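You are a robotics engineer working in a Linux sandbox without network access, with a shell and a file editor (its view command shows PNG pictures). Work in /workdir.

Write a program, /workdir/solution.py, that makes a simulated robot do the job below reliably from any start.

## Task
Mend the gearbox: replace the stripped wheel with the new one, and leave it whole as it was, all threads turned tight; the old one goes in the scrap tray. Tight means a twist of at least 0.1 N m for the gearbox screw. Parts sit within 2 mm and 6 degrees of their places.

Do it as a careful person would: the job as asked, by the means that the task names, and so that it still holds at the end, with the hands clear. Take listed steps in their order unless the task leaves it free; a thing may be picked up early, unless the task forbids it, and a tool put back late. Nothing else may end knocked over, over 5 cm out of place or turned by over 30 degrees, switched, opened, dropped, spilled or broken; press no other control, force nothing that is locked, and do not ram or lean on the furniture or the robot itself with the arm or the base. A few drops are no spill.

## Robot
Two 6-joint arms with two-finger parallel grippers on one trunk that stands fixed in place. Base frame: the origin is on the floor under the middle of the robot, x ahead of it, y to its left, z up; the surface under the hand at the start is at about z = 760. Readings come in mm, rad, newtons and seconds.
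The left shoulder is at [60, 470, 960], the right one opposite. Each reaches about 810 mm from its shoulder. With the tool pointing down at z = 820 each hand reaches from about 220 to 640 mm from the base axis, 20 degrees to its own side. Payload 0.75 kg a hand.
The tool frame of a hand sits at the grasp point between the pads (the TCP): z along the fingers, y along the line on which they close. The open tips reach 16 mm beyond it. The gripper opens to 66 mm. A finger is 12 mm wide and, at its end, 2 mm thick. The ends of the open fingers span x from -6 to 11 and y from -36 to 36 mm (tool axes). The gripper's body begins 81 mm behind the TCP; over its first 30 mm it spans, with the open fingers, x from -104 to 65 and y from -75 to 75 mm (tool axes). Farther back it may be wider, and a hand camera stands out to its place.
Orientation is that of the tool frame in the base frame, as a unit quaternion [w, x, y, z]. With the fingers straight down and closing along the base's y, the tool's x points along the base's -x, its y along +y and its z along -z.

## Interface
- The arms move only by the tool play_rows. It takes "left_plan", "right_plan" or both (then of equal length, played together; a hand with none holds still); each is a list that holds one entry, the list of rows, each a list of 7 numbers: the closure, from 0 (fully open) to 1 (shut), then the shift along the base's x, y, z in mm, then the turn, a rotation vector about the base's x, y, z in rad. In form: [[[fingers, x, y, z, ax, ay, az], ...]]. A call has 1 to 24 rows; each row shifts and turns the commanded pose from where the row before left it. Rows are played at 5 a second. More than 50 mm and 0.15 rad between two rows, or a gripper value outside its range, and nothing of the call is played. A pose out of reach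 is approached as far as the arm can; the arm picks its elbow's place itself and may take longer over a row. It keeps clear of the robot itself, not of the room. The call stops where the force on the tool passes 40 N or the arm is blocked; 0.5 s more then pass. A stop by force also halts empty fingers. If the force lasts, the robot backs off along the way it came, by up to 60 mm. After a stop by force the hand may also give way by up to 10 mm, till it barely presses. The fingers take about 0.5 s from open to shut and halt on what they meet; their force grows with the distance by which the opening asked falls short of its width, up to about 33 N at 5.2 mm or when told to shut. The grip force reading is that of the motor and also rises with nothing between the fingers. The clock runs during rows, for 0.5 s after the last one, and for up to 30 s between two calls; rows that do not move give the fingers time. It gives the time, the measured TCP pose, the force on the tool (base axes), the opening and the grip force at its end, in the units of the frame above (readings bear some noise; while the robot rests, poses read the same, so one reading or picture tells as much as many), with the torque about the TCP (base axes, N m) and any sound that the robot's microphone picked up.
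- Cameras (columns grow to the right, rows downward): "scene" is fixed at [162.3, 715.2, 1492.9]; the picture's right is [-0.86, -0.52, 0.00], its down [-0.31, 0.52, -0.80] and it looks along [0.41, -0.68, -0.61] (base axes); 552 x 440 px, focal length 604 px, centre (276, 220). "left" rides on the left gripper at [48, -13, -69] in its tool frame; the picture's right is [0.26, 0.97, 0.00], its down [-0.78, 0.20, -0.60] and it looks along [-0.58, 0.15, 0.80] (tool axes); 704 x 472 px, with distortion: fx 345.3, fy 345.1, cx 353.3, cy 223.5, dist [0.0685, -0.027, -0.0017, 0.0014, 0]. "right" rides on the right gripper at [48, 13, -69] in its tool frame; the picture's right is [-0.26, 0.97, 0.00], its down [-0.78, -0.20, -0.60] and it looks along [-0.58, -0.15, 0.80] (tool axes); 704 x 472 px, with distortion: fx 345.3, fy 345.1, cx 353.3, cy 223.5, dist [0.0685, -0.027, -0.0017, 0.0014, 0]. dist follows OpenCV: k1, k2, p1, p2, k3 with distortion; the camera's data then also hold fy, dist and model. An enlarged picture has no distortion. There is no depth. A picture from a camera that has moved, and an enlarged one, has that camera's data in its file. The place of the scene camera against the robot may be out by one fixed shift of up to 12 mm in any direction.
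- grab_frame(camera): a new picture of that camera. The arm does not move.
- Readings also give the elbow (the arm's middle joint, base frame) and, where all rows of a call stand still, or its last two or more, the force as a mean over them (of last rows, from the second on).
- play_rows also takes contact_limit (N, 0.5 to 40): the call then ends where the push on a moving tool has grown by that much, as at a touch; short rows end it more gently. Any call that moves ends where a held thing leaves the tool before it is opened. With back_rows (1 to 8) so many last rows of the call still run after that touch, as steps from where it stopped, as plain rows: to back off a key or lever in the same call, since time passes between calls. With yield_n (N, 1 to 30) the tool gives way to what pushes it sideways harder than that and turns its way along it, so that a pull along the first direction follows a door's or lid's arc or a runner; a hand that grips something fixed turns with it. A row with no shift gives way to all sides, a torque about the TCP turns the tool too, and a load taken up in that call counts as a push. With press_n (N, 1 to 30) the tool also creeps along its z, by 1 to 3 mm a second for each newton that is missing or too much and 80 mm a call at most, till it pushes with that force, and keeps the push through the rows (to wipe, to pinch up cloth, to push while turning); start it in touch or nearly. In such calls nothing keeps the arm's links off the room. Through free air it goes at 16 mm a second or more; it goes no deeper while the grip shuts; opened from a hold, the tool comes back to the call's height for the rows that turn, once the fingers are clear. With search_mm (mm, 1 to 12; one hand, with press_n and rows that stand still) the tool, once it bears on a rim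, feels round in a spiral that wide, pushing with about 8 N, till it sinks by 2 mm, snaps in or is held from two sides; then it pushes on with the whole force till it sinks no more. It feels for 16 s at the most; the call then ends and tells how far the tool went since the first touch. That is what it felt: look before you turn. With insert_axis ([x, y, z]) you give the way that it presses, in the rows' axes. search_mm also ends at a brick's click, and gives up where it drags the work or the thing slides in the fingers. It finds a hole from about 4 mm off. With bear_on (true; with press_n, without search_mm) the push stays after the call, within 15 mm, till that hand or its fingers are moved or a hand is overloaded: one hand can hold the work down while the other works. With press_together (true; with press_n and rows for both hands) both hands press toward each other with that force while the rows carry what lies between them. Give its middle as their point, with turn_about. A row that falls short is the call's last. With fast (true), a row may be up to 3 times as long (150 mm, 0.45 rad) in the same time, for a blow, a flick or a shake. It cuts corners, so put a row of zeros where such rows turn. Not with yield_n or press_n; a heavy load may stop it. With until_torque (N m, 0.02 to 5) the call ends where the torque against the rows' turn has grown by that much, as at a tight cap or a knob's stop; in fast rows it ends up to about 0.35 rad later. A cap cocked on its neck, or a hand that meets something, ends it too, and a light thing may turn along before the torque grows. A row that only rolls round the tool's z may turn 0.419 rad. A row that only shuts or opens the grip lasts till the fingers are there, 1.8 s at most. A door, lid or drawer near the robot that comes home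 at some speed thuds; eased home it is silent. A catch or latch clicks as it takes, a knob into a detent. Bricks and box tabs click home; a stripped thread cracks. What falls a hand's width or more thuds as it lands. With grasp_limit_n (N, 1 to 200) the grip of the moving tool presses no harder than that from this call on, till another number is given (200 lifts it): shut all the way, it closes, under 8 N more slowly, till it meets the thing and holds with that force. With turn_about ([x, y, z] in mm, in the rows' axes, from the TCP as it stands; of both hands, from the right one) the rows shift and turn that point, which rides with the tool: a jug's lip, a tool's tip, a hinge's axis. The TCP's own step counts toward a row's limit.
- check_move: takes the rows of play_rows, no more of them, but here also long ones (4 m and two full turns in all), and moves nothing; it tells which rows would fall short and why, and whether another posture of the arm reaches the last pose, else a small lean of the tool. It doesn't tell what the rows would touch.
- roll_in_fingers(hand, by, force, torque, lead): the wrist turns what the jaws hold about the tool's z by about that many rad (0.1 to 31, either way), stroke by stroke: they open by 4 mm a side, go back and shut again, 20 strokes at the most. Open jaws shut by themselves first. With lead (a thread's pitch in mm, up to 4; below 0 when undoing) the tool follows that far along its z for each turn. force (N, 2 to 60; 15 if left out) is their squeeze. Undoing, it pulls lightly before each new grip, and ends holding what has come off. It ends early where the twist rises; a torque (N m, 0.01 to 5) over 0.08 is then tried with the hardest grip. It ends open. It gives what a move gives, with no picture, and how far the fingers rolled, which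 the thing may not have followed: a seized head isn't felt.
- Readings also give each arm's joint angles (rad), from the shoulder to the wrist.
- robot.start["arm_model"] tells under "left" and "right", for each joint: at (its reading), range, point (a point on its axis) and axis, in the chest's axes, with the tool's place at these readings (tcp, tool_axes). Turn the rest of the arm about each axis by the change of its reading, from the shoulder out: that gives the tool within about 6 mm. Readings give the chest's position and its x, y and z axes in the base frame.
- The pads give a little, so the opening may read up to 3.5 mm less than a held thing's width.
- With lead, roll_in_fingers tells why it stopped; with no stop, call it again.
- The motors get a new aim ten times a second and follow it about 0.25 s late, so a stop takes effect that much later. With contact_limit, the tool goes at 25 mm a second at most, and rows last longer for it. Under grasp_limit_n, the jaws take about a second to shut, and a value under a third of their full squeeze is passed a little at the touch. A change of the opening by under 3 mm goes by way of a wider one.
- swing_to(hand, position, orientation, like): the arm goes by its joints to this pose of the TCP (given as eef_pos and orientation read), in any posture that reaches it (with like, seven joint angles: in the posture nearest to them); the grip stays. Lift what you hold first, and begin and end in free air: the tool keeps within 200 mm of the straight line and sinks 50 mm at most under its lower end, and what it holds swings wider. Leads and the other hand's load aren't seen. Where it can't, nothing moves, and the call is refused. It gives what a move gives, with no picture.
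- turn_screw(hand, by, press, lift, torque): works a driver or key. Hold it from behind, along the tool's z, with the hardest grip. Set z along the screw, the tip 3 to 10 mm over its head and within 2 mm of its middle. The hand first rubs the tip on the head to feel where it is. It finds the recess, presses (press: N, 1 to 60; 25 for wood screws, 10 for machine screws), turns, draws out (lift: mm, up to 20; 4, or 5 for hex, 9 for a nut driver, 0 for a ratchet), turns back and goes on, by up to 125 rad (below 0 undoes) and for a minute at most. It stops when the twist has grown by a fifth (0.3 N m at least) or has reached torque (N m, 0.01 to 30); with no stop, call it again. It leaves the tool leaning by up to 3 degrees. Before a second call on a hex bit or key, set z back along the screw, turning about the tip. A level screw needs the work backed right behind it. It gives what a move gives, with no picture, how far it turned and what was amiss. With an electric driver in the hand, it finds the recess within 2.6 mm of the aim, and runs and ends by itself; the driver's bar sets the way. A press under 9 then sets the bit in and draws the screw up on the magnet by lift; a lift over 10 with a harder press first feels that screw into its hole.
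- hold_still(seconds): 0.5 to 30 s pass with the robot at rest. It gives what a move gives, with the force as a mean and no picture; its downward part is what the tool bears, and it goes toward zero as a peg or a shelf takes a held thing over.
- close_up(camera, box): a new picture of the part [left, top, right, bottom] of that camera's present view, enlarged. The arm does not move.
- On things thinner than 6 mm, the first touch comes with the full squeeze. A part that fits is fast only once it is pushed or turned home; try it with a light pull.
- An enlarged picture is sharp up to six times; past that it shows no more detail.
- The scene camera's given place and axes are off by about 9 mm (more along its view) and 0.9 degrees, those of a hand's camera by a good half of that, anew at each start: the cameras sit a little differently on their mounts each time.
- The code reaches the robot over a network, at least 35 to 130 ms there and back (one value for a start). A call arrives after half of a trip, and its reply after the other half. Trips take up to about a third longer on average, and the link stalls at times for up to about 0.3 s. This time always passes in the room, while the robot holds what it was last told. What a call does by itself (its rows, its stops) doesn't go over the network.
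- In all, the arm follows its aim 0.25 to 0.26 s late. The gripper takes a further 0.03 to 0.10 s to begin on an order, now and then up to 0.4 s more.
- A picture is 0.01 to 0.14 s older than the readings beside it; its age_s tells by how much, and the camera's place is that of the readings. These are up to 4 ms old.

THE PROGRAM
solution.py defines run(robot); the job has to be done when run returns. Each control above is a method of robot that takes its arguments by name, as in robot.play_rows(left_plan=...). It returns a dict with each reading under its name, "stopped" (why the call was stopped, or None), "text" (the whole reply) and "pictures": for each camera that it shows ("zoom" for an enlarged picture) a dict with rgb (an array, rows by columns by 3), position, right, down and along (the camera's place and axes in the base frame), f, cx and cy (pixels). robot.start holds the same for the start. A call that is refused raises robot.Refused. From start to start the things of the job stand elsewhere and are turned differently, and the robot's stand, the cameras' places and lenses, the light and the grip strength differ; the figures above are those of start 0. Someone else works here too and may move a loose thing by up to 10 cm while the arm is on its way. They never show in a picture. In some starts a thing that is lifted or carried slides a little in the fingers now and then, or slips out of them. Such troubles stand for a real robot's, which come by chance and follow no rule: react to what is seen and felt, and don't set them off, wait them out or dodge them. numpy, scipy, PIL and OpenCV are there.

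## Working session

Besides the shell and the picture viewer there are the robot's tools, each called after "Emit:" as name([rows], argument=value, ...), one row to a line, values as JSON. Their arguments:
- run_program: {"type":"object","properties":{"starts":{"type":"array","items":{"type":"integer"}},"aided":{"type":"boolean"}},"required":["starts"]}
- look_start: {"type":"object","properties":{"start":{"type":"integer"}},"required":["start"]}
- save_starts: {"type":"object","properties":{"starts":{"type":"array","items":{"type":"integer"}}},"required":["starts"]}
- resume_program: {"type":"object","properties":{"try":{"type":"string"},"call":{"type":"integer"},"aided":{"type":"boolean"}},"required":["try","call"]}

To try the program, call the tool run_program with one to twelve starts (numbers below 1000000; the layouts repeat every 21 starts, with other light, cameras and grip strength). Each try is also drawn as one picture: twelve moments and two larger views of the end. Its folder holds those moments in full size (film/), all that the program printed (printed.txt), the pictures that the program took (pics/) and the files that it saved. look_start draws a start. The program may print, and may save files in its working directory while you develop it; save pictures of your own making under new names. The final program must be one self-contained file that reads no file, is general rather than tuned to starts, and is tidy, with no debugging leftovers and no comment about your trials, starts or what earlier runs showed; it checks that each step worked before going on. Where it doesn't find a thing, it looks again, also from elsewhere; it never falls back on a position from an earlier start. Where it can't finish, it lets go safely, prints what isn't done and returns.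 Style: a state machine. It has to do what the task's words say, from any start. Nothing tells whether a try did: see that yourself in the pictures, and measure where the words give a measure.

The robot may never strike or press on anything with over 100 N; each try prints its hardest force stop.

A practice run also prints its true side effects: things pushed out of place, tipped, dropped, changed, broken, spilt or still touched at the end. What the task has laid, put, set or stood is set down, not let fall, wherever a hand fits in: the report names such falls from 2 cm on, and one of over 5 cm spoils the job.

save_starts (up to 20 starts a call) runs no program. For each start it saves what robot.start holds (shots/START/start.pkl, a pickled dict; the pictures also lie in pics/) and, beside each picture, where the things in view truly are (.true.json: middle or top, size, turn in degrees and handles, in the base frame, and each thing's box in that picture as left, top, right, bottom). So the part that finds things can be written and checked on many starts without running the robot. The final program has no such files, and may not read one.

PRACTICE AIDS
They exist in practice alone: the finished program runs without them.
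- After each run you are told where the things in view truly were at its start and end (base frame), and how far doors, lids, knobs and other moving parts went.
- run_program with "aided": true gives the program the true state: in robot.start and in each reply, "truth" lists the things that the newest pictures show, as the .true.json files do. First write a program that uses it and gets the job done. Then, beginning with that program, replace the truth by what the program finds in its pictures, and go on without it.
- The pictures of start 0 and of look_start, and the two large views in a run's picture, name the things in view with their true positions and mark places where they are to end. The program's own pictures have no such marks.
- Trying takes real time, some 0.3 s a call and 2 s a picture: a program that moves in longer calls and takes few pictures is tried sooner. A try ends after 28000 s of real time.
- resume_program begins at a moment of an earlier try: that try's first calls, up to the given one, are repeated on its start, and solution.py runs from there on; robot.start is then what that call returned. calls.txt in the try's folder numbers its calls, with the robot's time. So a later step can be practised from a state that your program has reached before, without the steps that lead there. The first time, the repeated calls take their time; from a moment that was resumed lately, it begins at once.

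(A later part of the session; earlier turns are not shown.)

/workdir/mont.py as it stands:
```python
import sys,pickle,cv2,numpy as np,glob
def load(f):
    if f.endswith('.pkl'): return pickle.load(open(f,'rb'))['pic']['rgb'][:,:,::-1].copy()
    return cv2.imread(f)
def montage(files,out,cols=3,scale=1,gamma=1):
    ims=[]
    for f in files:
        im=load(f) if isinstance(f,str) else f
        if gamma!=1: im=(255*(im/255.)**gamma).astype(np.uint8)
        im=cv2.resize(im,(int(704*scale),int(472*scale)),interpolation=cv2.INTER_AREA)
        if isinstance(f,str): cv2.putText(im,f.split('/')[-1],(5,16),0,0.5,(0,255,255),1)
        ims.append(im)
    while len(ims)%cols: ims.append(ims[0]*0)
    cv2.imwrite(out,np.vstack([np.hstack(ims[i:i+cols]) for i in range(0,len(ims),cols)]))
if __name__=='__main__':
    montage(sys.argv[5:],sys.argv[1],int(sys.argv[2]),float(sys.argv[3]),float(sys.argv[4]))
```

```bash
cd /workdir; ls; wc -l src/*.py harness.py viz.py mont.py solution.py; cat build.sh; cat src/a_geometry.py src/b_vision.py
```

```text
__pycache__
ba0.py
ba1.py
ba2.py
ba3.pkl
ba3.py
ba4.pkl
ba4.py
build.sh
dev.py
fing0.py
fing1.py
fr1.py
fr2.py
fr3.py
geo.py
harness.py
kin.py
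kin1.py
lab0.py
lib.py
mont.py
pics
poses0.pkl
poses1.pkl
runs
shots
solution.py
src
start0
t1.py
t2.py
t3.py
t4.py
v
viz.py
   64 src/a_geometry.py
  198 src/b_vision.py
   55 src/c_models.py
  287 src/d_arm.py
   45 src/f_job.py
   49 src/g_screws.py
   65 harness.py
   28 viz.py
   16 mont.py
    9 solution.py
  816 total
#!/bin/bash
cd /workdir; cat src/[a-z]_*.py > lib.py
import cv2
import numpy as np
from scipy.ndimage import gaussian_filter1d
from scipy.spatial.transform import Rotation

inv = np.linalg.inv
norm = np.linalg.norm
UP = np.array([0.0, 0.0, 1.0])


# ---------------------------------------------------------------- rigid frames

def frame(place=(0, 0, 0), turn=(0, 0, 0)):
    """4 x 4 frame from a place and a rotation vector."""
    result = np.eye(4)
    result[:3, :3] = cv2.Rodrigues(np.array(turn, float))[0]
    result[:3, 3] = place
    return result


def turn_of(matrix):
    return Rotation.from_matrix(matrix[:3, :3]).as_rotvec()


def twist(pose):
    return np.r_[pose[:3, 3], turn_of(pose)]


def step_between(start, end):
    """Shift and turn, in the parent's axes, that take one frame to the other."""
    return np.r_[end[:3, 3] - start[:3, 3], turn_of(end[:3, :3] @ start[:3, :3].T)]


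def stepped(pose, step):
    result = frame(turn=step[3:]) @ pose
    result[:3, 3] = pose[:3, 3] + step[:3]
    return result


def raised(pose, height):
    return frame((0, 0, height)) @ pose


def carry(pose, points):
    return np.asarray(points, float) @ pose[:3, :3].T + pose[:3, 3]


def heading(angle):
    return np.array([np.cos(angle), np.sin(angle), 0.0])


def bearing(vector):
    return np.arctan2(vector[1], vector[0])


def wrapped(angle):
    return (angle + np.pi) % (2 * np.pi) - np.pi


def slopes(function, at, step=1e-4):
    """Value and Jacobian of a function."""
    value = function(at)
    return value, np.column_stack([(function(at + step * e) - value) / step for e in np.eye(len(at))])


# ---------------------------------------------------------------- shapes and pictures

class Shape:
    """Points on the edges of a thing, and the convex solids with which it hides what lies lower.

    A point's contrast is +1 where the thing is brighter than what lies outside the edge, -1 where
    it is darker, 0 where it may be either; the first holds where the edge is seen from outside.
    """

    def __init__(self):
        self.points, self.along, self.out = np.zeros((3, 0, 3))
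        self.contrast = np.zeros((0, 2))
        self.solids = []

    def edge(self, points, along, out, contrast):
        points = np.asarray(points, float)
        self.points = np.vstack([self.points, points])
        self.along = np.vstack([self.along, np.broadcast_to(along, points.shape)])
        self.out = np.vstack([self.out, np.broadcast_to(out, points.shape)])
        self.contrast = np.vstack([self.contrast, np.broadcast_to(contrast, (len(points), 2))])
        return self

    def line(self, start, end, out, contrast, count):
        start, end = np.array(start, float), np.array(end, float)
        share = (np.arange(count)[:, None] + 0.7) / (count + 0.4)
        return self.edge(start + share * (end - start), (end - start) / norm(end - start), out, contrast)

    def circle(self, centre, radius, contrast, count, arc=(0, 2 * np.pi)):
        out = np.array([heading(a) for a in arc[0] + (np.arange(count) + 0.5) / count * (arc[1] - arc[0])])
        return self.edge(centre + radius * out, np.cross(UP, out), out, contrast)

    def rectangle(self, centre, size, contrast, spacing, angle=0.0):
        for side in range(4):
            out, along = heading(angle + side * np.pi / 2), heading(angle + (side + 1) * np.pi / 2)
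            middle, half = centre + out * size[side % 2] / 2, along * (size[1 - side % 2] / 2 - 0.8)
            self.line(middle - half, middle + half, out, contrast, int(2 * norm(half) / spacing) + 1)
        return self

    def solid(self, *points):
        self.solids.append(np.vstack(points))
        return self


def drum(x, y, bottom, top, radius):
    return np.array([(x, y, z) + radius * heading(a) for z in (bottom, top) for a in np.arange(16) * np.pi / 8])


def box(xs, ys, zs):
    return np.array([(x, y, z) for x in xs for y in ys for z in zs], float)


class View:
    """A picture, the pose of its camera, and the parts of it that something hides."""

    def __init__(self, picture, pose):
        self.rgb = picture["rgb"].astype(np.float32)
        self.gray = self.rgb.mean(axis=2)
        self.focal = np.array([picture["f"], picture.get("fy", picture["f"])])
        self.centre = np.array([picture["cx"], picture["cy"]]) - 0.5
        self.distortion = picture.get("dist", np.zeros(5))
        self.size = np.array(self.gray.shape[::-1])
        self.pose = pose
        self.hidden = np.zeros(self.gray.shape, np.uint8)

    def pixels(self, local):
        x, y = (local[:, :2] / np.maximum(local[:, 2:], 1)).T
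        k1, k2, p1, p2 = self.distortion[:4]
        r2 = np.minimum(x * x + y * y, 2.2)
        gain = 1 + k1 * r2 + k2 * r2 * r2
        bent = np.c_[x * gain + 2 * p1 * x * y + p2 * (r2 + 2 * x * x),
                     y * gain + 2 * p2 * x * y + p1 * (r2 + 2 * y * y)]
        return bent * self.focal + self.centre

    def project(self, points):
        return self.pixels(carry(inv(self.pose), np.reshape(points, (-1, 3))))

    def outline(self, points):
        local = carry(inv(self.pose), points)
        pixels = np.clip(self.pixels(local[local[:, 2] > 3]), -1e4, 1e4)
        return cv2.convexHull(pixels.astype(np.int32)) if len(pixels) > 2 else None

    def hide(self, solids, pose, margin=4):
        for solid in solids:
            hull = self.outline(carry(pose, solid))
            if hull is not None:
                cv2.fillConvexPoly(self.hidden, hull, 1)
                cv2.polylines(self.hidden, [hull], True, 1, 2 * margin)

    def shows(self, points):
        local = carry(inv(self.pose), points)
        pixels = self.pixels(local)
        inside = (local[:, 2] > 10) & np.all((pixels > 4) & (pixels < self.size - 5), axis=1)
        column, row = np.clip(pixels, 0, self.size - 1).astype(int).T
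        return inside & (self.hidden[row, column] == 0)

    def in_sight(self, shape, pose, others=()):
        """Which edge points of the shape neither it nor other solids hide."""
        points = carry(pose, shape.points)
        seen, pixels = self.shows(points), self.project(points)
        for solid in [carry(pose, s) for s in shape.solids] + list(others):
            hull = self.outline(solid)
            if hull is not None and len(hull) > 2:
                corners = hull[:, 0].astype(float)
                sides = np.roll(corners, -1, axis=0) - corners
                normals = np.c_[sides[:, 1], -sides[:, 0]] / norm(sides, axis=1)[:, None]
                outside = (pixels @ normals.T - (corners * normals).sum(axis=1)).max(axis=1) > 2
                seen &= outside | (points[:, 2] > solid[:, 2].max() - 0.5)
        return seen

    def from_above(self, centre, half, grid):
        """The picture laid on a level plane (rows along y, columns along x), and where it holds."""
        steps = np.arange(-half, half + grid / 2, grid)
        x, y = np.meshgrid(steps, steps)
        points = np.c_[x.ravel(), y.ravel(), np.zeros(x.size)] + centre
        pixels = self.project(points).astype(np.float32).reshape(*x.shape, 2)
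        return cv2.remap(self.rgb, pixels, None, cv2.INTER_LINEAR), self.shows(points).reshape(x.shape)

    def edge_offsets(self, shape, pose, chosen, reach):
        """For each chosen edge point: how far off the picture's edge lies, and along which normal."""
        points = carry(pose, shape.points[chosen])
        along, out = shape.along[chosen] @ pose[:3, :3].T, shape.out[chosen] @ pose[:3, :3].T
        pixels = self.project(points)
        tangent = self.project(points + 0.05 * along) - pixels
        tangent /= norm(tangent, axis=1)[:, None] + 1e-12
        normal = np.c_[tangent[:, 1], -tangent[:, 0]]
        normal *= np.sign(((self.project(points + 0.05 * out) - pixels) * normal).sum(axis=1))[:, None]
        facing = ((self.pose[:3, 3] - points) * out).sum(axis=1) > 0
        contrast = np.where(facing, *shape.contrast[chosen].T)[:, None]
        pitch = max(0.5, reach / 20)
        steps = np.arange(-np.ceil(reach / pitch) - 4, np.ceil(reach / pitch) + 5) * pitch
        across = pixels[:, None] + steps[None, :, None] * normal[:, None]
        profile = sum(cv2.remap(self.gray, (across + side * tangent[:, None]).astype(np.float32), None,
                                cv2.INTER_LINEAR, borderMode=cv2.BORDER_REPLICATE) for side in (-1.2, 0, 1.2))
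        fall = -gaussian_filter1d(profile, max(0.8 / pitch, 1), axis=1, order=1) / pitch
        fall = np.where(contrast == 0, np.abs(fall), fall * contrast) / (profile.mean(axis=1)[:, None] + 60)
        before, here, after = fall[:, 2:-4], fall[:, 3:-3], fall[:, 4:-2]
        peaks = np.where((here >= before) & (here > after) & (here > 0.012), np.minimum(here, 0.1), 0)
        best = (peaks * np.exp(-(steps[3:-3] / reach) ** 2)).argmax(axis=1)
        a, b, c, strength = (v[np.arange(len(best)), best] for v in (before, here, after, peaks))
        offset = steps[3:-3][best] + 0.5 * pitch * (a - c) / np.minimum(a - 2 * b + c, -1e-9)
        return points, normal, np.where(strength > 0, offset, 1e3), np.minimum(strength / 0.04, 1)


class Fit:
    """Lays a shape on the edges in some views.

    The shape is sought about a pose; it may move by spread @ (six unit normal numbers), a shift
    and a turn in the frame of the pivot.
    """

    def __init__(self, views, shape, pose, spread, pivot=None, others=(), starts=1):
        self.views, self.shape, self.others = views, shape, others
        self.guess, self.spread = pose, np.diag(spread) if np.ndim(spread) == 1 else spread
        self.pivot = pose if pivot is None else pivot
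        random = np.random.default_rng(0)
        seeds = [np.zeros(6)] + [random.normal(0, 0.9, 6) for _ in range(starts - 1)]
        tries = [self.descend(seed, (24, 16, 10, 6) if starts > 1 else (8, 5)) for seed in seeds]
        tries.sort(key=lambda t: -t[0])
        tries = [self.descend(t[1], (5, 3, 2, 2)) for t in tries[:4]]
        self.score, self.deviation, self.information, self.count, self.share = max(tries, key=lambda t: t[0])
        self.step = self.spread @ self.deviation
        self.pose = self.moved(self.deviation)

    def moved(self, deviation):
        step = self.spread @ deviation
        return self.pivot @ frame(step[:3], step[3:]) @ inv(self.pivot) @ self.guess

    def misses(self, pose, reach):
        """Distances to the pictures' edges, their weights, and their slopes against a step."""
        rows = [np.zeros((0, 8))]
        for view in self.views:
            chosen = view.in_sight(self.shape, pose, self.others)
            if not chosen.any():
                continue
            zoom = np.sqrt(view.focal[0] / 345)
            points, normal, offset, weight = view.edge_offsets(self.shape, pose, chosen, reach * zoom)
            local = carry(inv(view.pose), points)
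            pull = np.c_[normal, -(normal * local[:, :2]).sum(axis=1) / local[:, 2]] * view.focal[0] / local[:, 2:]
            pull = pull @ view.pose[:3, :3].T @ self.pivot[:3, :3] / zoom
            rows.append(np.c_[offset / zoom, weight, pull, np.cross(carry(inv(self.pivot), points), pull)])
        rows = np.vstack(rows)
        return rows[:, 0], rows[:, 1], rows[:, 2:]

    def descend(self, deviation, reaches):
        for reach in reaches:
            offset, weight, slope = self.misses(self.moved(deviation), reach)
            change, scaled, left = np.zeros(6), slope @ self.spread, offset
            for width in (reach / 2, reach / 3, reach / 4, reach / 4):
                near = weight / (1 + (left / width) ** 2) ** 2
                gain = near / (1.5 * width) ** 2
                change = np.linalg.solve(scaled.T * gain @ scaled + np.eye(6), scaled.T * gain @ offset - deviation)
                left = offset - scaled @ change
            deviation = deviation + change
        count = int((np.abs(left) < 1).sum())
        score = near.sum() - 0.25 * len(near) - deviation @ deviation
        return score, deviation, slope.T * gain @ slope, count, count / max(len(left), 1)
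```

```bash
cd /workdir; cat src/c_models.py src/d_arm.py
```

```text
# ---------------------------------------------------------------- the kit and the fingers
# Kit frame: origin on the board's face under the gearbox shaft, x across the board, z up.

BOARD_MIDDLE, BOARD_SIZE = np.array([39.8, -19.9, 0.0]), (259.2, 638.6)
BOARD_THICKNESS = 12.0
TRAY = np.array([95.0, -270.0, 4.0])
SCREWDRIVER = (-30.0, -252.0)
EAR_BEARING, EAR_RADIUS = np.radians(55), 55.0
TIP_Z = 16.0


def board_shape():
    shape = Shape().rectangle(BOARD_MIDDLE, BOARD_SIZE, (1, -1), 7)
    for y in (-175, -130):
        shape.circle((-45, y, 14.7), 8, (0, 1), 20).circle((-45, y, 14.7), 2.8, (-1, -1), 8)
    shape.circle((105, 120, 11.8), 9, (0, 1), 20)
    for angle in np.radians([185, 100.1]):
        shape.rectangle(54.25 * heading(angle) + 8.6 * UP, (11.5, 15.8), (0, 1), 2.5, angle)
    for x in (15.8, 87.9):
        shape.rectangle((x, -125, 31.8), (10, 29.9), (0, 1), 3)
    shape.rectangle((52.8, -180.2, 31.8), (20.2, 10.2), (0, 1), 3)
    shape.solid([(52 + 30 * np.cos(a), y, 31 + 30 * np.sin(a)) for a in np.arange(16) * np.pi / 8 for y in (-165, -40)])
    shape.solid(drum(0, 0, 0, 42, 46), drum(0, 0, 42, 53, 40)).solid(drum(0, 0, 53, 70, 13))
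    for side in (-1, 1):
        shape.solid(drum(*(side * EAR_RADIUS * heading(EAR_BEARING))[:2], 0, 47, 11))
    shape.solid(drum(*SCREWDRIVER, 0, 30, 13), drum(*SCREWDRIVER, 50, 98, 24))
    return shape.solid(box(TRAY[0] + np.array([-53, 53]), TRAY[1] + np.array([-55, 55]), (0, 26)))


def finger_shape(gap):
    """The outlines of both fingers as the hand's camera sees them, in the tool frame."""
    shape = Shape()
    for side in (-1, 1):
        mirror, tip = np.array([1, side, 1]), np.array([0, gap / 2, TIP_Z])
        for start, end, out, count in (((9.01, 1.59, 0), (13.04, 11.93, -22), (0, 1, 1), 24),
                                       ((-0.97, 0, 0), (9.01, 0, 0), (0, -1, 0), 16),
                                       ((-0.97, 0, 0), (-15.41, 4, -40), (0, -1, 0), 24)):
            shape.line(mirror * (tip + start), mirror * (tip + end), mirror * out, (-1, -1), count)
    return shape


def finger_solids(gap):
    solids = []
    for side in (-1, 1):
        ys = side * (gap / 2 + np.array([0, 1.6, 3, 24, 52]))
        solids.append(np.vstack([box((-1, 9), ys[:2], (TIP_Z,)), box((-18, 17.5), ys[2:4], (-30,))]))
        solids.append(np.vstack([box((-18, 17.5), ys[2::2], (-25,)), box((-28, 22), ys[2::2], (-50,))]))
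    return solids


EAR_TOP = 42.5
SCREW_GAP = 15.0
CORNER_BEARING = 1.0


# ---------------------------------------------------------------- one arm with its camera

class Trouble(Exception):
    """A step did not work out."""


PURE = [1, 0.04]
JOINTS = [0, 1, 3, 4, 5, 6]
TOOL_DOWN = np.diag([-1.0, 1.0, -1.0, 1.0])
FULL_GAP = 66.0
TRAVEL_HEIGHT = 135.0
DEAD_BAND = np.array([4.5, 13, 10, 4, 3, 5]) * 1e-3
SAG = np.array([1, 19, 9, 0, 1, 1]) * 1e-3
SIDEWAYS = [0, 3, 5]
READING_WEIGHT = (0.0005 / np.array([.15, .15, .15, .001, .001, .001])) ** 2
# What is unknown about an arm: joint offsets, the camera's seat on the hand, the kit's pose.
OFFSETS, MOUNT, KIT = slice(0, 6), slice(6, 12), slice(12, 18)
DOUBT = np.array([.015, .015, .02, .035, .035, .05, 5, 5, 5, .008, .008, .008, 25, 25, 5, .005, .005, .04])
SCATTER = np.array([.3, .3, .3, .002, .002, .002])


def camera_pose(picture):
    axes = np.column_stack([picture["right"], picture["down"], picture["along"]])
    return frame(picture["position"], turn_of(axes))


class Arm:
    """Moves one hand to poses in the kit frame; pictures of the board teach it where it truly is."""

    def __init__(self, robot, name):
        self.robot, self.name = robot, name
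        start, model = robot.start, robot.start["arm_model"][name]
        chest = np.array(start["chest position"], float)
        self.zero = np.array(model["at"])[JOINTS]
        self.limits = np.array(model["range"])[JOINTS]
        self.pivots = np.array(model["point"])[JOINTS] + chest
        self.axes = np.array([axis / norm(axis) for axis in np.array(model["axis"])[JOINTS]])
        self.home = frame(np.array(model["tcp"]) + chest, turn_of(np.array(model["tool_axes"]).T))
        self.take(start)
        self.aim, self.closure = self.read, 0.0
        self.given_mount = inv(self.read) @ camera_pose(start["pictures"][name])
        self.rough_kit = np.eye(4)
        self.errors, self.covariance = np.zeros(18), np.diag(DOUBT ** 2)
        self.sightings = []
        self.load = []
        self.lead = np.outer([-1, 1], DEAD_BAND) - SAG

    # -- kinematics

    def take(self, reply):
        w, x, y, z = reply[self.name + "_orientation"]
        self.reply = reply
        self.read = frame(reply[self.name + "_eef_pos"], Rotation.from_quat([x, y, z, w]).as_rotvec())
        self.gap = reply[self.name + "_finger_gap"]
        coarse = np.array(reply[self.name + "_joint angles"])[JOINTS]
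        tool, jacobian = self.forward(coarse)
        weighted = jacobian.T * READING_WEIGHT
        self.joints = coarse + np.linalg.solve(weighted @ jacobian + np.eye(6), weighted @ step_between(tool, self.read))

    def forward(self, joints):
        """The tool's pose as it would be read, and its Jacobian."""
        link, pivots, axes = np.eye(4), [], []
        for pivot, axis, angle in zip(self.pivots, self.axes, joints - self.zero):
            pivots.append(carry(link, pivot))
            axes.append(link[:3, :3] @ axis)
            joint = frame(turn=axis * angle)
            joint[:3, 3] = pivot - joint[:3, :3] @ pivot
            link = link @ joint
        tool = link @ self.home
        return tool, np.c_[np.cross(axes, tool[:3, 3] - np.array(pivots)), axes].T

    def solve(self, read, joints):
        scale = np.array([1, 1, 1, 200, 200, 200])
        for _ in range(40):
            tool, jacobian = self.forward(joints)
            miss, jacobian = step_between(tool, read) * scale, jacobian * scale[:, None]
            if np.abs(miss).max() < 0.002:
                break
            change = np.linalg.solve(jacobian.T @ jacobian + 4 * np.eye(6), jacobian.T @ miss)
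            joints = joints + change * min(1, 0.3 / np.abs(change).max())
            joints[2] = max(joints[2], 0.1)
        return joints

    def base(self, errors):
        """The base frame as seen from the kit."""
        return inv(self.rough_kit @ frame(errors[KIT][:3], errors[KIT][3:]))

    def mount(self, errors):
        return self.given_mount @ frame(errors[MOUNT][:3], errors[MOUNT][3:])

    def true_tool(self, joints, errors):
        return self.base(errors) @ self.forward(joints + errors[OFFSETS])[0]

    def true_camera(self, joints, errors):
        return self.true_tool(joints, errors) @ self.mount(errors)

    @property
    def tool(self):
        return self.true_tool(self.joints, self.errors)

    @property
    def shoulder(self):
        return carry(self.base(self.errors), self.pivots[1])

    def joints_for(self, tool):
        """Joint readings that put the tool at a pose in the kit frame."""
        goal = inv(self.base(self.errors)) @ tool
        outward = bearing(goal[:3, 3] - self.pivots[1])
        swing = wrapped(outward - bearing(self.home[:3, 3] - self.pivots[1])) * self.axes[0, 2]
        roll = wrapped(outward - bearing(goal[:3, 1]) + np.pi / 2) * (self.axes[5] @ self.home[:3, 2])
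        guess = np.array([self.zero[0] + swing, 0.7, 1.1, 0.0, 1.3, roll])
        return self.solve(goal, guess) - self.errors[OFFSETS]

    def reaches(self, tool, bend=0.45):
        joints = self.joints_for(tool)
        within = np.all((joints > self.limits[:, 0] + 0.06) & (joints < self.limits[:, 1] - 0.06))
        return within and joints[2] > bend

    def azimuth(self, point):
        return bearing(np.asarray(point) - self.shoulder)

    # -- motion

    def play(self, poses, gap=None, speed=1.0, **options):
        """Command these read poses one after the other. Tells why it stopped, if it did."""
        if gap is not None:
            self.closure = float(np.clip(1 - gap / FULL_GAP, 0, 1))
        rows, last = [], self.aim
        for pose in poses:
            step = step_between(last, pose)
            pure_roll = norm(step[:3]) < PURE[0] and norm(np.cross(step[3:], pose[:3, 2])) < PURE[1]
            count = int(max(norm(step[:3]) / 45, norm(step[3:]) / (0.41 if pure_roll else 0.145)) / speed) + 1
            rows += [[self.closure, *(step / count).tolist()]] * count
            last = pose
        for first in range(0, len(rows), 24):
            self.take(self.robot.play_rows(**{self.name + "_plan": [rows[first:first + 24]]}, **options))
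            if self.reply["stopped"]:
                self.aim = self.read
                return self.reply["stopped"]
        self.aim = last
        return None

    def trace(self, path, learn=0.0, slack=0.0, **options):
        """Move along a path of joints; each joint's command leads it by what its friction takes."""
        commands, here, last_way = [], self.joints, np.zeros(6)
        middle, half = self.lead.mean(axis=0), (self.lead[1] - self.lead[0]) / 2
        driven = np.ptp([here] + list(path), axis=0) >= slack
        for joints in path:
            way = np.clip((joints - here) / 0.005, -1, 1) * driven
            way = np.where((np.abs(way) < 1) & (len(commands) > 0) & (way * last_way >= 0), last_way, way)
            if np.abs(way - last_way).max() > 0.9:
                commands.append(here + middle + 0.8 * half * way)
            commands.append(joints + middle + half * way)
            here, last_way = joints, way
        stopped = self.play([self.forward(joints)[0] for joints in commands], **options)
        if learn and not stopped:
            miss = np.clip(here - self.joints, -0.03, 0.03) * (np.abs(last_way) == 1)
            self.lead += learn * miss * (0.8 + 0.2 * np.outer([-1, 1], last_way))
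        return stopped

    def swing_to(self, tool):
        """Go to a pose in free air by an absolute order, after which the commanded pose is known."""
        joints = self.joints_for(tool)
        self.aim = self.forward(joints)[0]
        x, y, z, w = Rotation.from_matrix(self.aim[:3, :3]).as_quat().tolist()
        self.take(self.robot.swing_to(hand=self.name, position=self.aim[:3, 3].tolist(), orientation=[w, x, y, z],
                                      like=np.insert(joints, 2, 0).tolist()))

    def set_gap(self, gap, **options):
        self.trace([self.joints], gap=gap, **options)

    def lifted(self, joints, height):
        """These joints with the shoulder raised till the tool is at least that high."""
        joints = joints.copy()
        for _ in range(4):
            tool = self.true_tool(joints, self.errors)
            joints[1] -= max(height - tool[2, 3], 0) / norm((tool[:3, 3] - self.shoulder)[:2])
        return joints

    def travel(self, tool, gap=None, height=TRAVEL_HEIGHT):
        """Go to a pose by way of the free air above the kit."""
        begin, goal = self.joints, self.joints_for(tool)
        count = int(np.abs((goal - begin) * [14, 14, 10, 9, 9, 7.5]).max()) + 1
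        over = [self.lifted(begin + (goal - begin) * k / count, height) for k in range(count + 1)]
        stopped = self.trace(over[:1]) if self.tool[2, 3] < height - 10 else None
        stopped = stopped or self.trace(over[1:] + [goal], gap=gap, learn=0.6)
        if stopped:
            raise Trouble(f"the {self.name} arm was stopped on its way: {stopped}")

    def glide(self, *tools, **options):
        """Go through these poses in straight lines."""
        return self.trace([self.joints_for(tool) for tool in tools], **options)

    def run_up(self, tool, height):
        """A path that comes straight down on a pose, with the sideways joints brought home above it."""
        goal, above = self.joints_for(tool), self.joints_for(raised(tool, height))
        above[SIDEWAYS] = goal[SIDEWAYS]
        aside = above.copy()
        aside[SIDEWAYS] -= 0.012
        return [aside, above, goal]

    # -- looking

    def picture(self, box_=None):
        if box_ is None:
            return self.robot.grab_frame(camera=self.name)["pictures"][self.name]
        return self.robot.close_up(camera=self.name, box=box_)["pictures"]["zoom"]

    def view_of(self, picture):
        joints = self.joints
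        view = View(picture, self.true_camera(joints, self.errors))
        view.joints = joints
        view.hide(finger_solids(self.gap) + self.load, self.true_tool(joints, self.errors))
        return view

    def sight_fingers(self, pictures):
        """Find the camera's seat from the open fingers, which stay dark while all else passes by."""
        brightest = dict(pictures[0], rgb=np.max([picture["rgb"] for picture in pictures], axis=0))
        view = View(brightest, self.given_mount)
        fit = Fit([view], finger_shape(FULL_GAP), np.eye(4), DOUBT[MOUNT], pivot=view.pose, starts=60)
        if fit.share < 0.85:
            return False
        self.learn(None, inv(fit.pose) @ view.pose, fit.information, SCATTER / 3)
        return True

    def sight_board(self, view, board, others=()):
        """Match the board in a view, and learn from that where the arm is."""
        view.pose = self.true_camera(view.joints, self.errors)
        slope = slopes(lambda errors: twist(inv(view.pose) @ self.true_camera(view.joints, errors)), self.errors)[1]
        spread = np.linalg.cholesky(slope @ self.covariance @ slope.T + np.diag((2 * SCATTER) ** 2))
        doubt = norm(spread[:3]) + 300 * norm(spread[3:])
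        fit = Fit([view], board, np.eye(4), spread, pivot=view.pose, others=others,
                  starts=int(np.clip(5 * doubt - 20, 1, 200)))
        view.fit = fit
        if fit.count < 30 or fit.share < 0.5 or norm(fit.deviation) > 5.5:
            return False
        view.pose = inv(fit.pose) @ view.pose
        self.learn(view.joints, view.pose, fit.information, SCATTER)
        return True

    def learn(self, joints, camera, information, scatter):
        """Add a measured camera pose (on the hand, if there are no joints) and refit the arm's errors."""
        root = inv(np.linalg.cholesky(inv(information + 1e-6 * np.eye(6)) + np.diag(scatter ** 2)))
        self.sightings.append((joints, inv(camera), root))

        def misses(errors):
            return np.concatenate([errors / DOUBT] + [
                root @ twist(back @ (self.mount(errors) if at is None else self.true_camera(at, errors)))
                for at, back, root in self.sightings])

        for _ in range(2):
            miss, slope = slopes(misses, self.errors)
            self.covariance = inv(slope.T @ slope)
            self.errors = self.errors - self.covariance @ slope.T @ miss


def hand_pose(point, azimuth, lean=0.0, roll=0.0, grip=(0, 0, 0)):
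    """The tool pose with its point `grip` at `point`, the fingers leaning out along the azimuth."""
    leaning = frame(point, UP * azimuth) @ frame(turn=(0, -lean, 0))
    return leaning @ frame(turn=UP * roll) @ TOOL_DOWN @ frame(-np.array(grip, float))


def find_board(views, height):
    """The kit's rough pose in the base frame: a grey plate on the light table, a red tray in its corner."""
    grid, middle, reach = 6.0, np.array([430.0, 0.0, height]), 64
    plate, red = 0, 0
    for view in views:
        image, valid = view.from_above(middle, 720, grid)
        gray = image.mean(axis=2) / np.percentile(view.gray, 90)
        is_red = image[..., 0] > 1.8 * image[..., 1] + 10
        plate = plate + valid * np.where(gray < 0.6, 1.0, -1.0) * (gray > 0.1)
        red = red + valid * is_red * 1.0
    y, x = np.mgrid[-reach:reach + 1, -reach:reach + 1] * grid
    best = (-np.inf, None)
    for yaw in np.arange(90) * np.pi / 45:
        local = np.stack([x, y, 0 * x], axis=2) @ frame(turn=UP * yaw)[:3, :3]
        beyond = (np.abs(local[..., :2]) - np.array(BOARD_SIZE) / 2).max(axis=2)
        tray = np.abs(local + BOARD_MIDDLE - TRAY)[..., :2].max(axis=2) < 60
        layers = ((plate, np.where(beyond < 0, 1.0, -1.0 * (beyond < 40))), (red, 4.0 * tray))
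        score = sum(cv2.matchTemplate(a.astype(np.float32), b.astype(np.float32), cv2.TM_CCORR) for a, b in layers)
        _, peak, _, (column, row) = cv2.minMaxLoc(score)
        if peak > best[0]:
            centre = middle + [(column + reach) * grid - 720, (row + reach) * grid - 720, 0]
            best = (peak, frame(centre, UP * yaw) @ frame(-BOARD_MIDDLE))
    return best[1]
```

```bash
cd /workdir; cat src/f_job.py src/g_screws.py harness.py viz.py mont.py solution.py; ls runs; ls runs/013_start0
```

```text
# ---------------------------------------------------------------- the job

BOARD_HEIGHT = 772.0
# Where each camera looks at the board from: the point below the hand, its height, the hand's roll.
SURVEY = {"right": [((0, -70), 170, 0.0), ((10, -130), 150, 1.7), ((-10, -90), 140, -1.7), ((-20, -50), 115, 0.3)],
          "left": [((10, 70), 170, 0.0), ((20, 130), 150, -1.7), ((10, 90), 140, 1.7), ((10, 50), 115, -0.3)]}


class Job:
    def __init__(self, robot):
        self.robot = robot
        self.arms = {name: Arm(robot, name) for name in ("right", "left")}
        self.board = board_shape()

    def rest(self, arm):
        side = np.sign(arm.pivots[1][1])
        point = carry(arm.base(arm.errors), (310, side * 340, 1040))
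        return hand_pose(point, arm.azimuth(point))

    def park(self, arm):
        arm.travel(self.rest(arm))

    def lookout(self, arm, point, height, roll=0.0):
        """A pose for looking at a point, over it or as near as the arm comfortably gets."""
        away = np.r_[point[:2], 0] - arm.shoulder * [1, 1, 0]
        place = arm.shoulder * [1, 1, 0] + away * min(1, 545 / norm(away)) + UP * height
        return hand_pose(place, bearing(away), roll=roll)

    def locate(self):
        pictures = {name: self.robot.start["pictures"][name] for name in self.arms}
        kit = find_board([arm.view_of(pictures[name]) for name, arm in self.arms.items()], BOARD_HEIGHT)
        for name, arm in self.arms.items():
            arm.rough_kit = kit
            arm.sight_board(arm.view_of(pictures[name]), self.board)
        for arm in self.arms.values():
            arm.swing_to(self.rest(arm))
        for name, arm in self.arms.items():
            taken = [pictures[name]]
            for point, height, roll in SURVEY[name]:
                arm.travel(self.lookout(arm, point, height, roll), gap=FULL_GAP)
                taken.append(arm.picture())
                arm.sight_board(arm.view_of(taken[-1]), self.board)
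            arm.sight_fingers(taken)
            self.park(arm)

    # -- screws

    def screw_stance(self, screw):
        """The arm for a screw, its pose on the head by turning angle, and the angles that a stroke spans."""
        arm = min(self.arms.values(), key=lambda a: norm((screw - a.shoulder)[:2]))
        azimuth = arm.azimuth(screw)
        for lean in np.radians([0, 15, 20]):
            upright = hand_pose((0, 0, 0), azimuth, lean, grip=(2.5 + 10 * lean, 0, TIP_Z))
            angles = [a for a in np.linspace(-2.9, 2.9, 59)
                      if arm.reaches(frame(screw + UP * (EAR_TOP + 15), UP * a) @ upright, bend=0.25)]
            if len(angles) > 15:
                break
        inward = bearing(-screw) - azimuth - np.pi
        angles = [a for a in angles if abs(abs(wrapped(a - inward)) - CORNER_BEARING) > 0.4]
        return arm, lambda angle, z: frame(screw + UP * z, UP * angle) @ upright, (angles[0], angles[-1]), lean

    def turn_screw(self, screw, way, strokes):
        arm, pose, span, lean = self.screw_stance(screw)
        first, last = span[::way]
        count = int(abs(last - first) / (0.14 if lean else 0.38)) + 1
        angles = np.linspace(first, last, count + 1)
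        print('span', span, lean)
        arm.travel(pose(first, 75), gap=SCREW_GAP)
        view = arm.view_of(arm.picture())
        arm.sight_board(view, self.board)
        arm.glide(pose(first, 58), learn=0.6)
        shift, lead_in = np.zeros(3), []
        for stroke in range(strokes):
            for attempt in range(6):
                target = frame(shift) @ pose(first, EAR_TOP - 1.5)
                arm.trace(lead_in + arm.run_up(target, 17), gap=SCREW_GAP)
                head = carry(inv(arm.tool), screw + UP * EAR_TOP) - carry(inv(pose(first, 0)), screw)
                miss = step_between(arm.tool, pose(first, EAR_TOP))[:3]
                print('   land', head, miss, shift, arm.reply[arm.name + '_wrist_force'])
                lead_in = [arm.joints_for(raised(arm.tool, 14))]
                shift[:2] += 0.35 * np.clip(miss[:2], -2, 2)
                if abs(head[0]) < 2 and abs(head[1]) < 2 and miss[2] > -1.2:
                    break
                if norm(miss[:2]) < 2:
                    shift[2] -= 1
            held = inv(pose(first, 0)) @ arm.tool
            arm.set_gap(0)
            z0 = arm.tool[2, 3]
            held = inv(pose(first, 0)) @ arm.tool
            arm.glide(*[pose(a, 0.8 * (a - first) / (2 * np.pi)) @ held for a in angles[1:]], slack=0.03)
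            yield arm, arm.tool[2, 3] - z0
            arm.set_gap(13.5)
            lead_in = [arm.joints_for(pose(a, 58)) for a in angles[::-1]]
import sys,pickle,time,os,traceback
sys.path.insert(0,'/workdir')
import numpy as np, cv2, lib, viz
from lib import *
class Spy:
    def __init__(s,robot,n=0):
        s._r=robot; s.start=robot.start; s.Refused=robot.Refused; s.n=n; s.t=0; s.log=[]; s.last=None; s.truth=None
    def __getattr__(s,name):
        f=getattr(s._r,name)
        def call(**k):
            r=f(**k); s.n+=1; s.t=r.get('time_s',s.t); s.last=r
            if r.get('truth'): s.truth=r['truth']
            if r.get('stopped'): print(f'  [{s.n}] STOP {name}:',r['stopped'])
            if name not in('play_rows','grab_frame','close_up') or any(x in k for x in('press_n','until_torque','search_mm')) or 'sound' in r['text'] or 'heard' in r['text']:
                print(f'  [{s.n}] {name}:',' / '.join(l for l in r['text'].split('\n') if not l.startswith(('left_','right_','chest','time_s','left joints','right joints','truth')))[:500])
            s.log.append((s.n,name,k,{a:b for a,b in r.items() if a not in('pictures','truth')}))
            return r
        return call
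def show(v,items=(),tag=''):
    cv2.imwrite(f'v{SPY.n:04d}_{tag}.jpg',viz.draw(v,items,f'{SPY.n} {tag}'),[1,92])
def keep(v,tag,**extra):
    d=dict(v.__dict__); d['rgb']=v.rgb.astype(np.uint8); d.pop('gray'); d.pop('fit',None); d['hidden']=np.packbits(v.hidden); d.update(extra)
    pickle.dump(d,open(f'k{SPY.n:04d}_{tag}.pkl','wb'))
_sb=Arm.sight_board
def sight_board(s,v,b,others=()):
    before=s.true_camera(v.joints,s.errors); ok=_sb(s,v,b,others); f=v.fit
    tip=lambda c:carry(c@inv(s.mount(s.errors)),(4,0,16))
    print(f'  [{SPY.n}] board {s.name} {ok} n={f.count} share={f.share:.2f} dev={norm(f.deviation):.1f} tip-innov',tip(v.pose)-tip(before),'resid',tip(v.pose)-tip(s.true_camera(v.joints,s.errors)))
    show(v,[(b,np.eye(4) if ok else f.pose,others)],'board'); return ok
Arm.sight_board=sight_board
_sf=Arm.sight_fingers
def sight_fingers(s,p):
    e=s.errors.copy(); ok=_sf(s,p); print('  fingers',s.name,ok,'mount before',e[6:9],e[9:12]*1e3,'after',s.errors[6:9],s.errors[9:12]*1e3,'off',s.errors[:6]*1e3); return ok
Arm.sight_fingers=sight_fingers
def begin(robot,ckpt=None):
    global SPY
    if ckpt is None:
        SPY=Spy(robot); return Job(SPY)
    n,job=pickle.load(open(ckpt,'rb')); SPY=Spy(robot,n); job.robot=SPY
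    for a in job.arms.values():
        a.robot=SPY
        if a.name+'_eef_pos' in robot.start: a.take(robot.start)
    return job
def checkpoint(job,tag):
    r=job.robot; job.robot=None
    for a in job.arms.values(): a.robot=None; a.reply={k:v for k,v in a.reply.items() if k!='pictures'}
    pickle.dump((r.n,job),open(f'ck{r.n:04d}_{tag}.pkl','wb')); job.robot=r
    for a in job.arms.values(): a.robot=r
    print(f'== {tag} call {r.n} t={r.t:.0f}',flush=True)
def end():
    pickle.dump(SPY.log,open('log.pkl','wb')); print('END calls',SPY.n,'t',SPY.t)
def snap(arm,tag,point=None,width=220):
    if point is None: v=arm.view_of(arm.picture())
    else:
        v=View(SPY.start['pictures'][arm.name] if 'pictures' in SPY.start and arm.name in SPY.start['pictures'] else NATIVE,arm.true_camera(arm.joints,arm.errors))
        u,w=v.project(point)[0]; hh=width*472/704; u=np.clip(u,width/2,704-width/2); w=np.clip(w,hh/2,472-hh/2)
        v=arm.view_of(arm.picture([int(u-width/2),int(w-hh/2),int(u+width/2),int(w+hh/2)]))
    show(v,tag=tag); keep(v,tag,tool=arm.tool,gap=arm.gap); return v
NATIVE=pickle.load(open('/workdir/shots/0/start.pkl','rb'))['pictures']['left']
def truth(*names):
    for t in SPY.truth or []:
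        if any(n in t['name'] for n in names) and 'centre' in t: print('     T',t['name'],t['centre'],t['size'],'yaw',t['yaw'],'tilt',t['tilt'],t['foot_top_z'])
def where(arm,tag='',grip=(0,0,16),ref=(0,0,0)):
    T=arm.tool; r=arm.reply; h=arm.name
    print(f'  [{SPY.n}] {tag}: tip',carry(T,grip)-ref,'z-axis',np.degrees(T[:2,2]),'roll %.2f'%arm.joints[5],'gap',arm.gap,'grip',r[h+'_gripper_force'],'F',r[h+'_wrist_force'],'M',r[h+'_torque'])
import lib,cv2,numpy as np,pickle
from lib import *
from mont import montage
np.set_printoptions(precision=2,suppress=True,linewidth=170)
def cam_of(p):
    T=np.eye(4); T[:3,:3]=Rotation.from_matrix(np.array([p['right'],p['down'],p['along']]).T).as_matrix(); T[:3,3]=p['position']; return T
def draw(v,items=(),text='',gamma=0.7,mask=True):
    im=(255*(v.rgb[:,:,::-1]/255.)**gamma).astype(np.uint8).copy()
    if mask:
        c,_=cv2.findContours(v.hidden.copy(),cv2.RETR_LIST,cv2.CHAIN_APPROX_SIMPLE); cv2.drawContours(im,c,-1,(255,120,0),1)
    for it in items:
        shape,pose=it[:2]; ch=v.in_sight(shape,pose,it[2] if len(it)>2 else ())
        if not ch.any(): continue
        z=np.sqrt(v.focal[0]/345)
        P,n,off,w=v.edge_offsets(shape,pose,ch,2*z)
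        for p,o in zip(v.project(P),off): cv2.circle(im,tuple((p*16).astype(int)),20,(0,255,0) if abs(o)<z else (0,0,255),-1,cv2.LINE_AA,4)
    cv2.putText(im,text,(5,20),0,0.6,(0,255,255),2); return im
def kload(f):
    d=pickle.load(open(f,'rb')); v=View.__new__(View); v.__dict__.update(d); v.rgb=v.rgb.astype(np.float32); v.gray=v.rgb.mean(2)
    v.hidden=np.unpackbits(v.hidden)[:v.gray.size].reshape(v.gray.shape); return v
def ray(v,uv):
    K=np.array([[v.focal[0],0,v.centre[0]],[0,v.focal[1],v.centre[1]],[0,0,1]]); n=cv2.undistortPoints(np.array(uv,float).reshape(-1,1,2),K,np.array(v.distortion,float)).reshape(-1,2)
    return np.c_[n,np.ones(len(n))]@v.pose[:3,:3].T
def back(v,uv,z):
    r=ray(v,uv); return v.pose[:3,3]+r*((z-v.pose[2,3])/r[:,2])[:,None]
def lines(im,v,P,col=(0,0,255),closed=True):
    cv2.polylines(im,[(v.project(np.array(P,float))*16).astype(np.int32)],closed,col,1,cv2.LINE_AA,4)
def ring(c,r): return np.array([np.array(c,float)+r*heading(a) for a in np.arange(60)*np.pi/30])
import sys,pickle,cv2,numpy as np,glob
def load(f):
    if f.endswith('.pkl'): return pickle.load(open(f,'rb'))['pic']['rgb'][:,:,::-1].copy()
    return cv2.imread(f)
def montage(files,out,cols=3,scale=1,gamma=1):
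    ims=[]
    for f in files:
        im=load(f) if isinstance(f,str) else f
        if gamma!=1: im=(255*(im/255.)**gamma).astype(np.uint8)
        im=cv2.resize(im,(int(704*scale),int(472*scale)),interpolation=cv2.INTER_AREA)
        if isinstance(f,str): cv2.putText(im,f.split('/')[-1],(5,16),0,0.5,(0,255,255),1)
        ims.append(im)
    while len(ims)%cols: ims.append(ims[0]*0)
    cv2.imwrite(out,np.vstack([np.hstack(ims[i:i+cols]) for i in range(0,len(ims),cols)]))
if __name__=='__main__':
    montage(sys.argv[5:],sys.argv[1],int(sys.argv[2]),float(sys.argv[3]),float(sys.argv[4]))
import sys; sys.path.insert(0,'/workdir')
from harness import *
def run(robot):
    job=begin(robot); job.locate(); checkpoint(job,'located')
    S=-55*heading(EAR_BEARING)
    for k,(a,dz) in enumerate(job.turn_screw(S,1,11)):
        where(a,'stroke %d dz %.2f'%(k,dz),ref=S); snap(a,'s%d'%k,S+UP*45,150); truth('gearbox screw')
    checkpoint(job,'turned')
    end()
003_start0
004_start0
005_start0
006_start0
007_start0
007_start1
007_start3
008_start0
008_start1
009_start0
009_start2
010_start0
011_start0
012_start0
012_start7
013_start0
calls.txt
ck0024_located.pkl
ck0100_turned.pkl
film
film.png
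k0032_s0.pkl
k0038_s1.pkl
k0044_s2.pkl
k0050_s3.pkl
k0057_s4.pkl
k0064_s5.pkl
k0071_s6.pkl
k0078_s7.pkl
k0085_s8.pkl
k0092_s9.pkl
k0099_s10.pkl
log.pkl
pics
printed.txt
solution.py
v0000_board.jpg
v0004_board.jpg
v0006_board.jpg
v0009_board.jpg
v0011_board.jpg
v0015_board.jpg
v0017_board.jpg
v0020_board.jpg
v0022_board.jpg
v0027_board.jpg
v0032_s0.jpg
v0038_s1.jpg
v0044_s2.jpg
v0050_s3.jpg
v0057_s4.jpg
v0064_s5.jpg
v0071_s6.jpg
v0078_s7.jpg
v0085_s8.jpg
v0092_s9.jpg
v0099_s10.jpg
```

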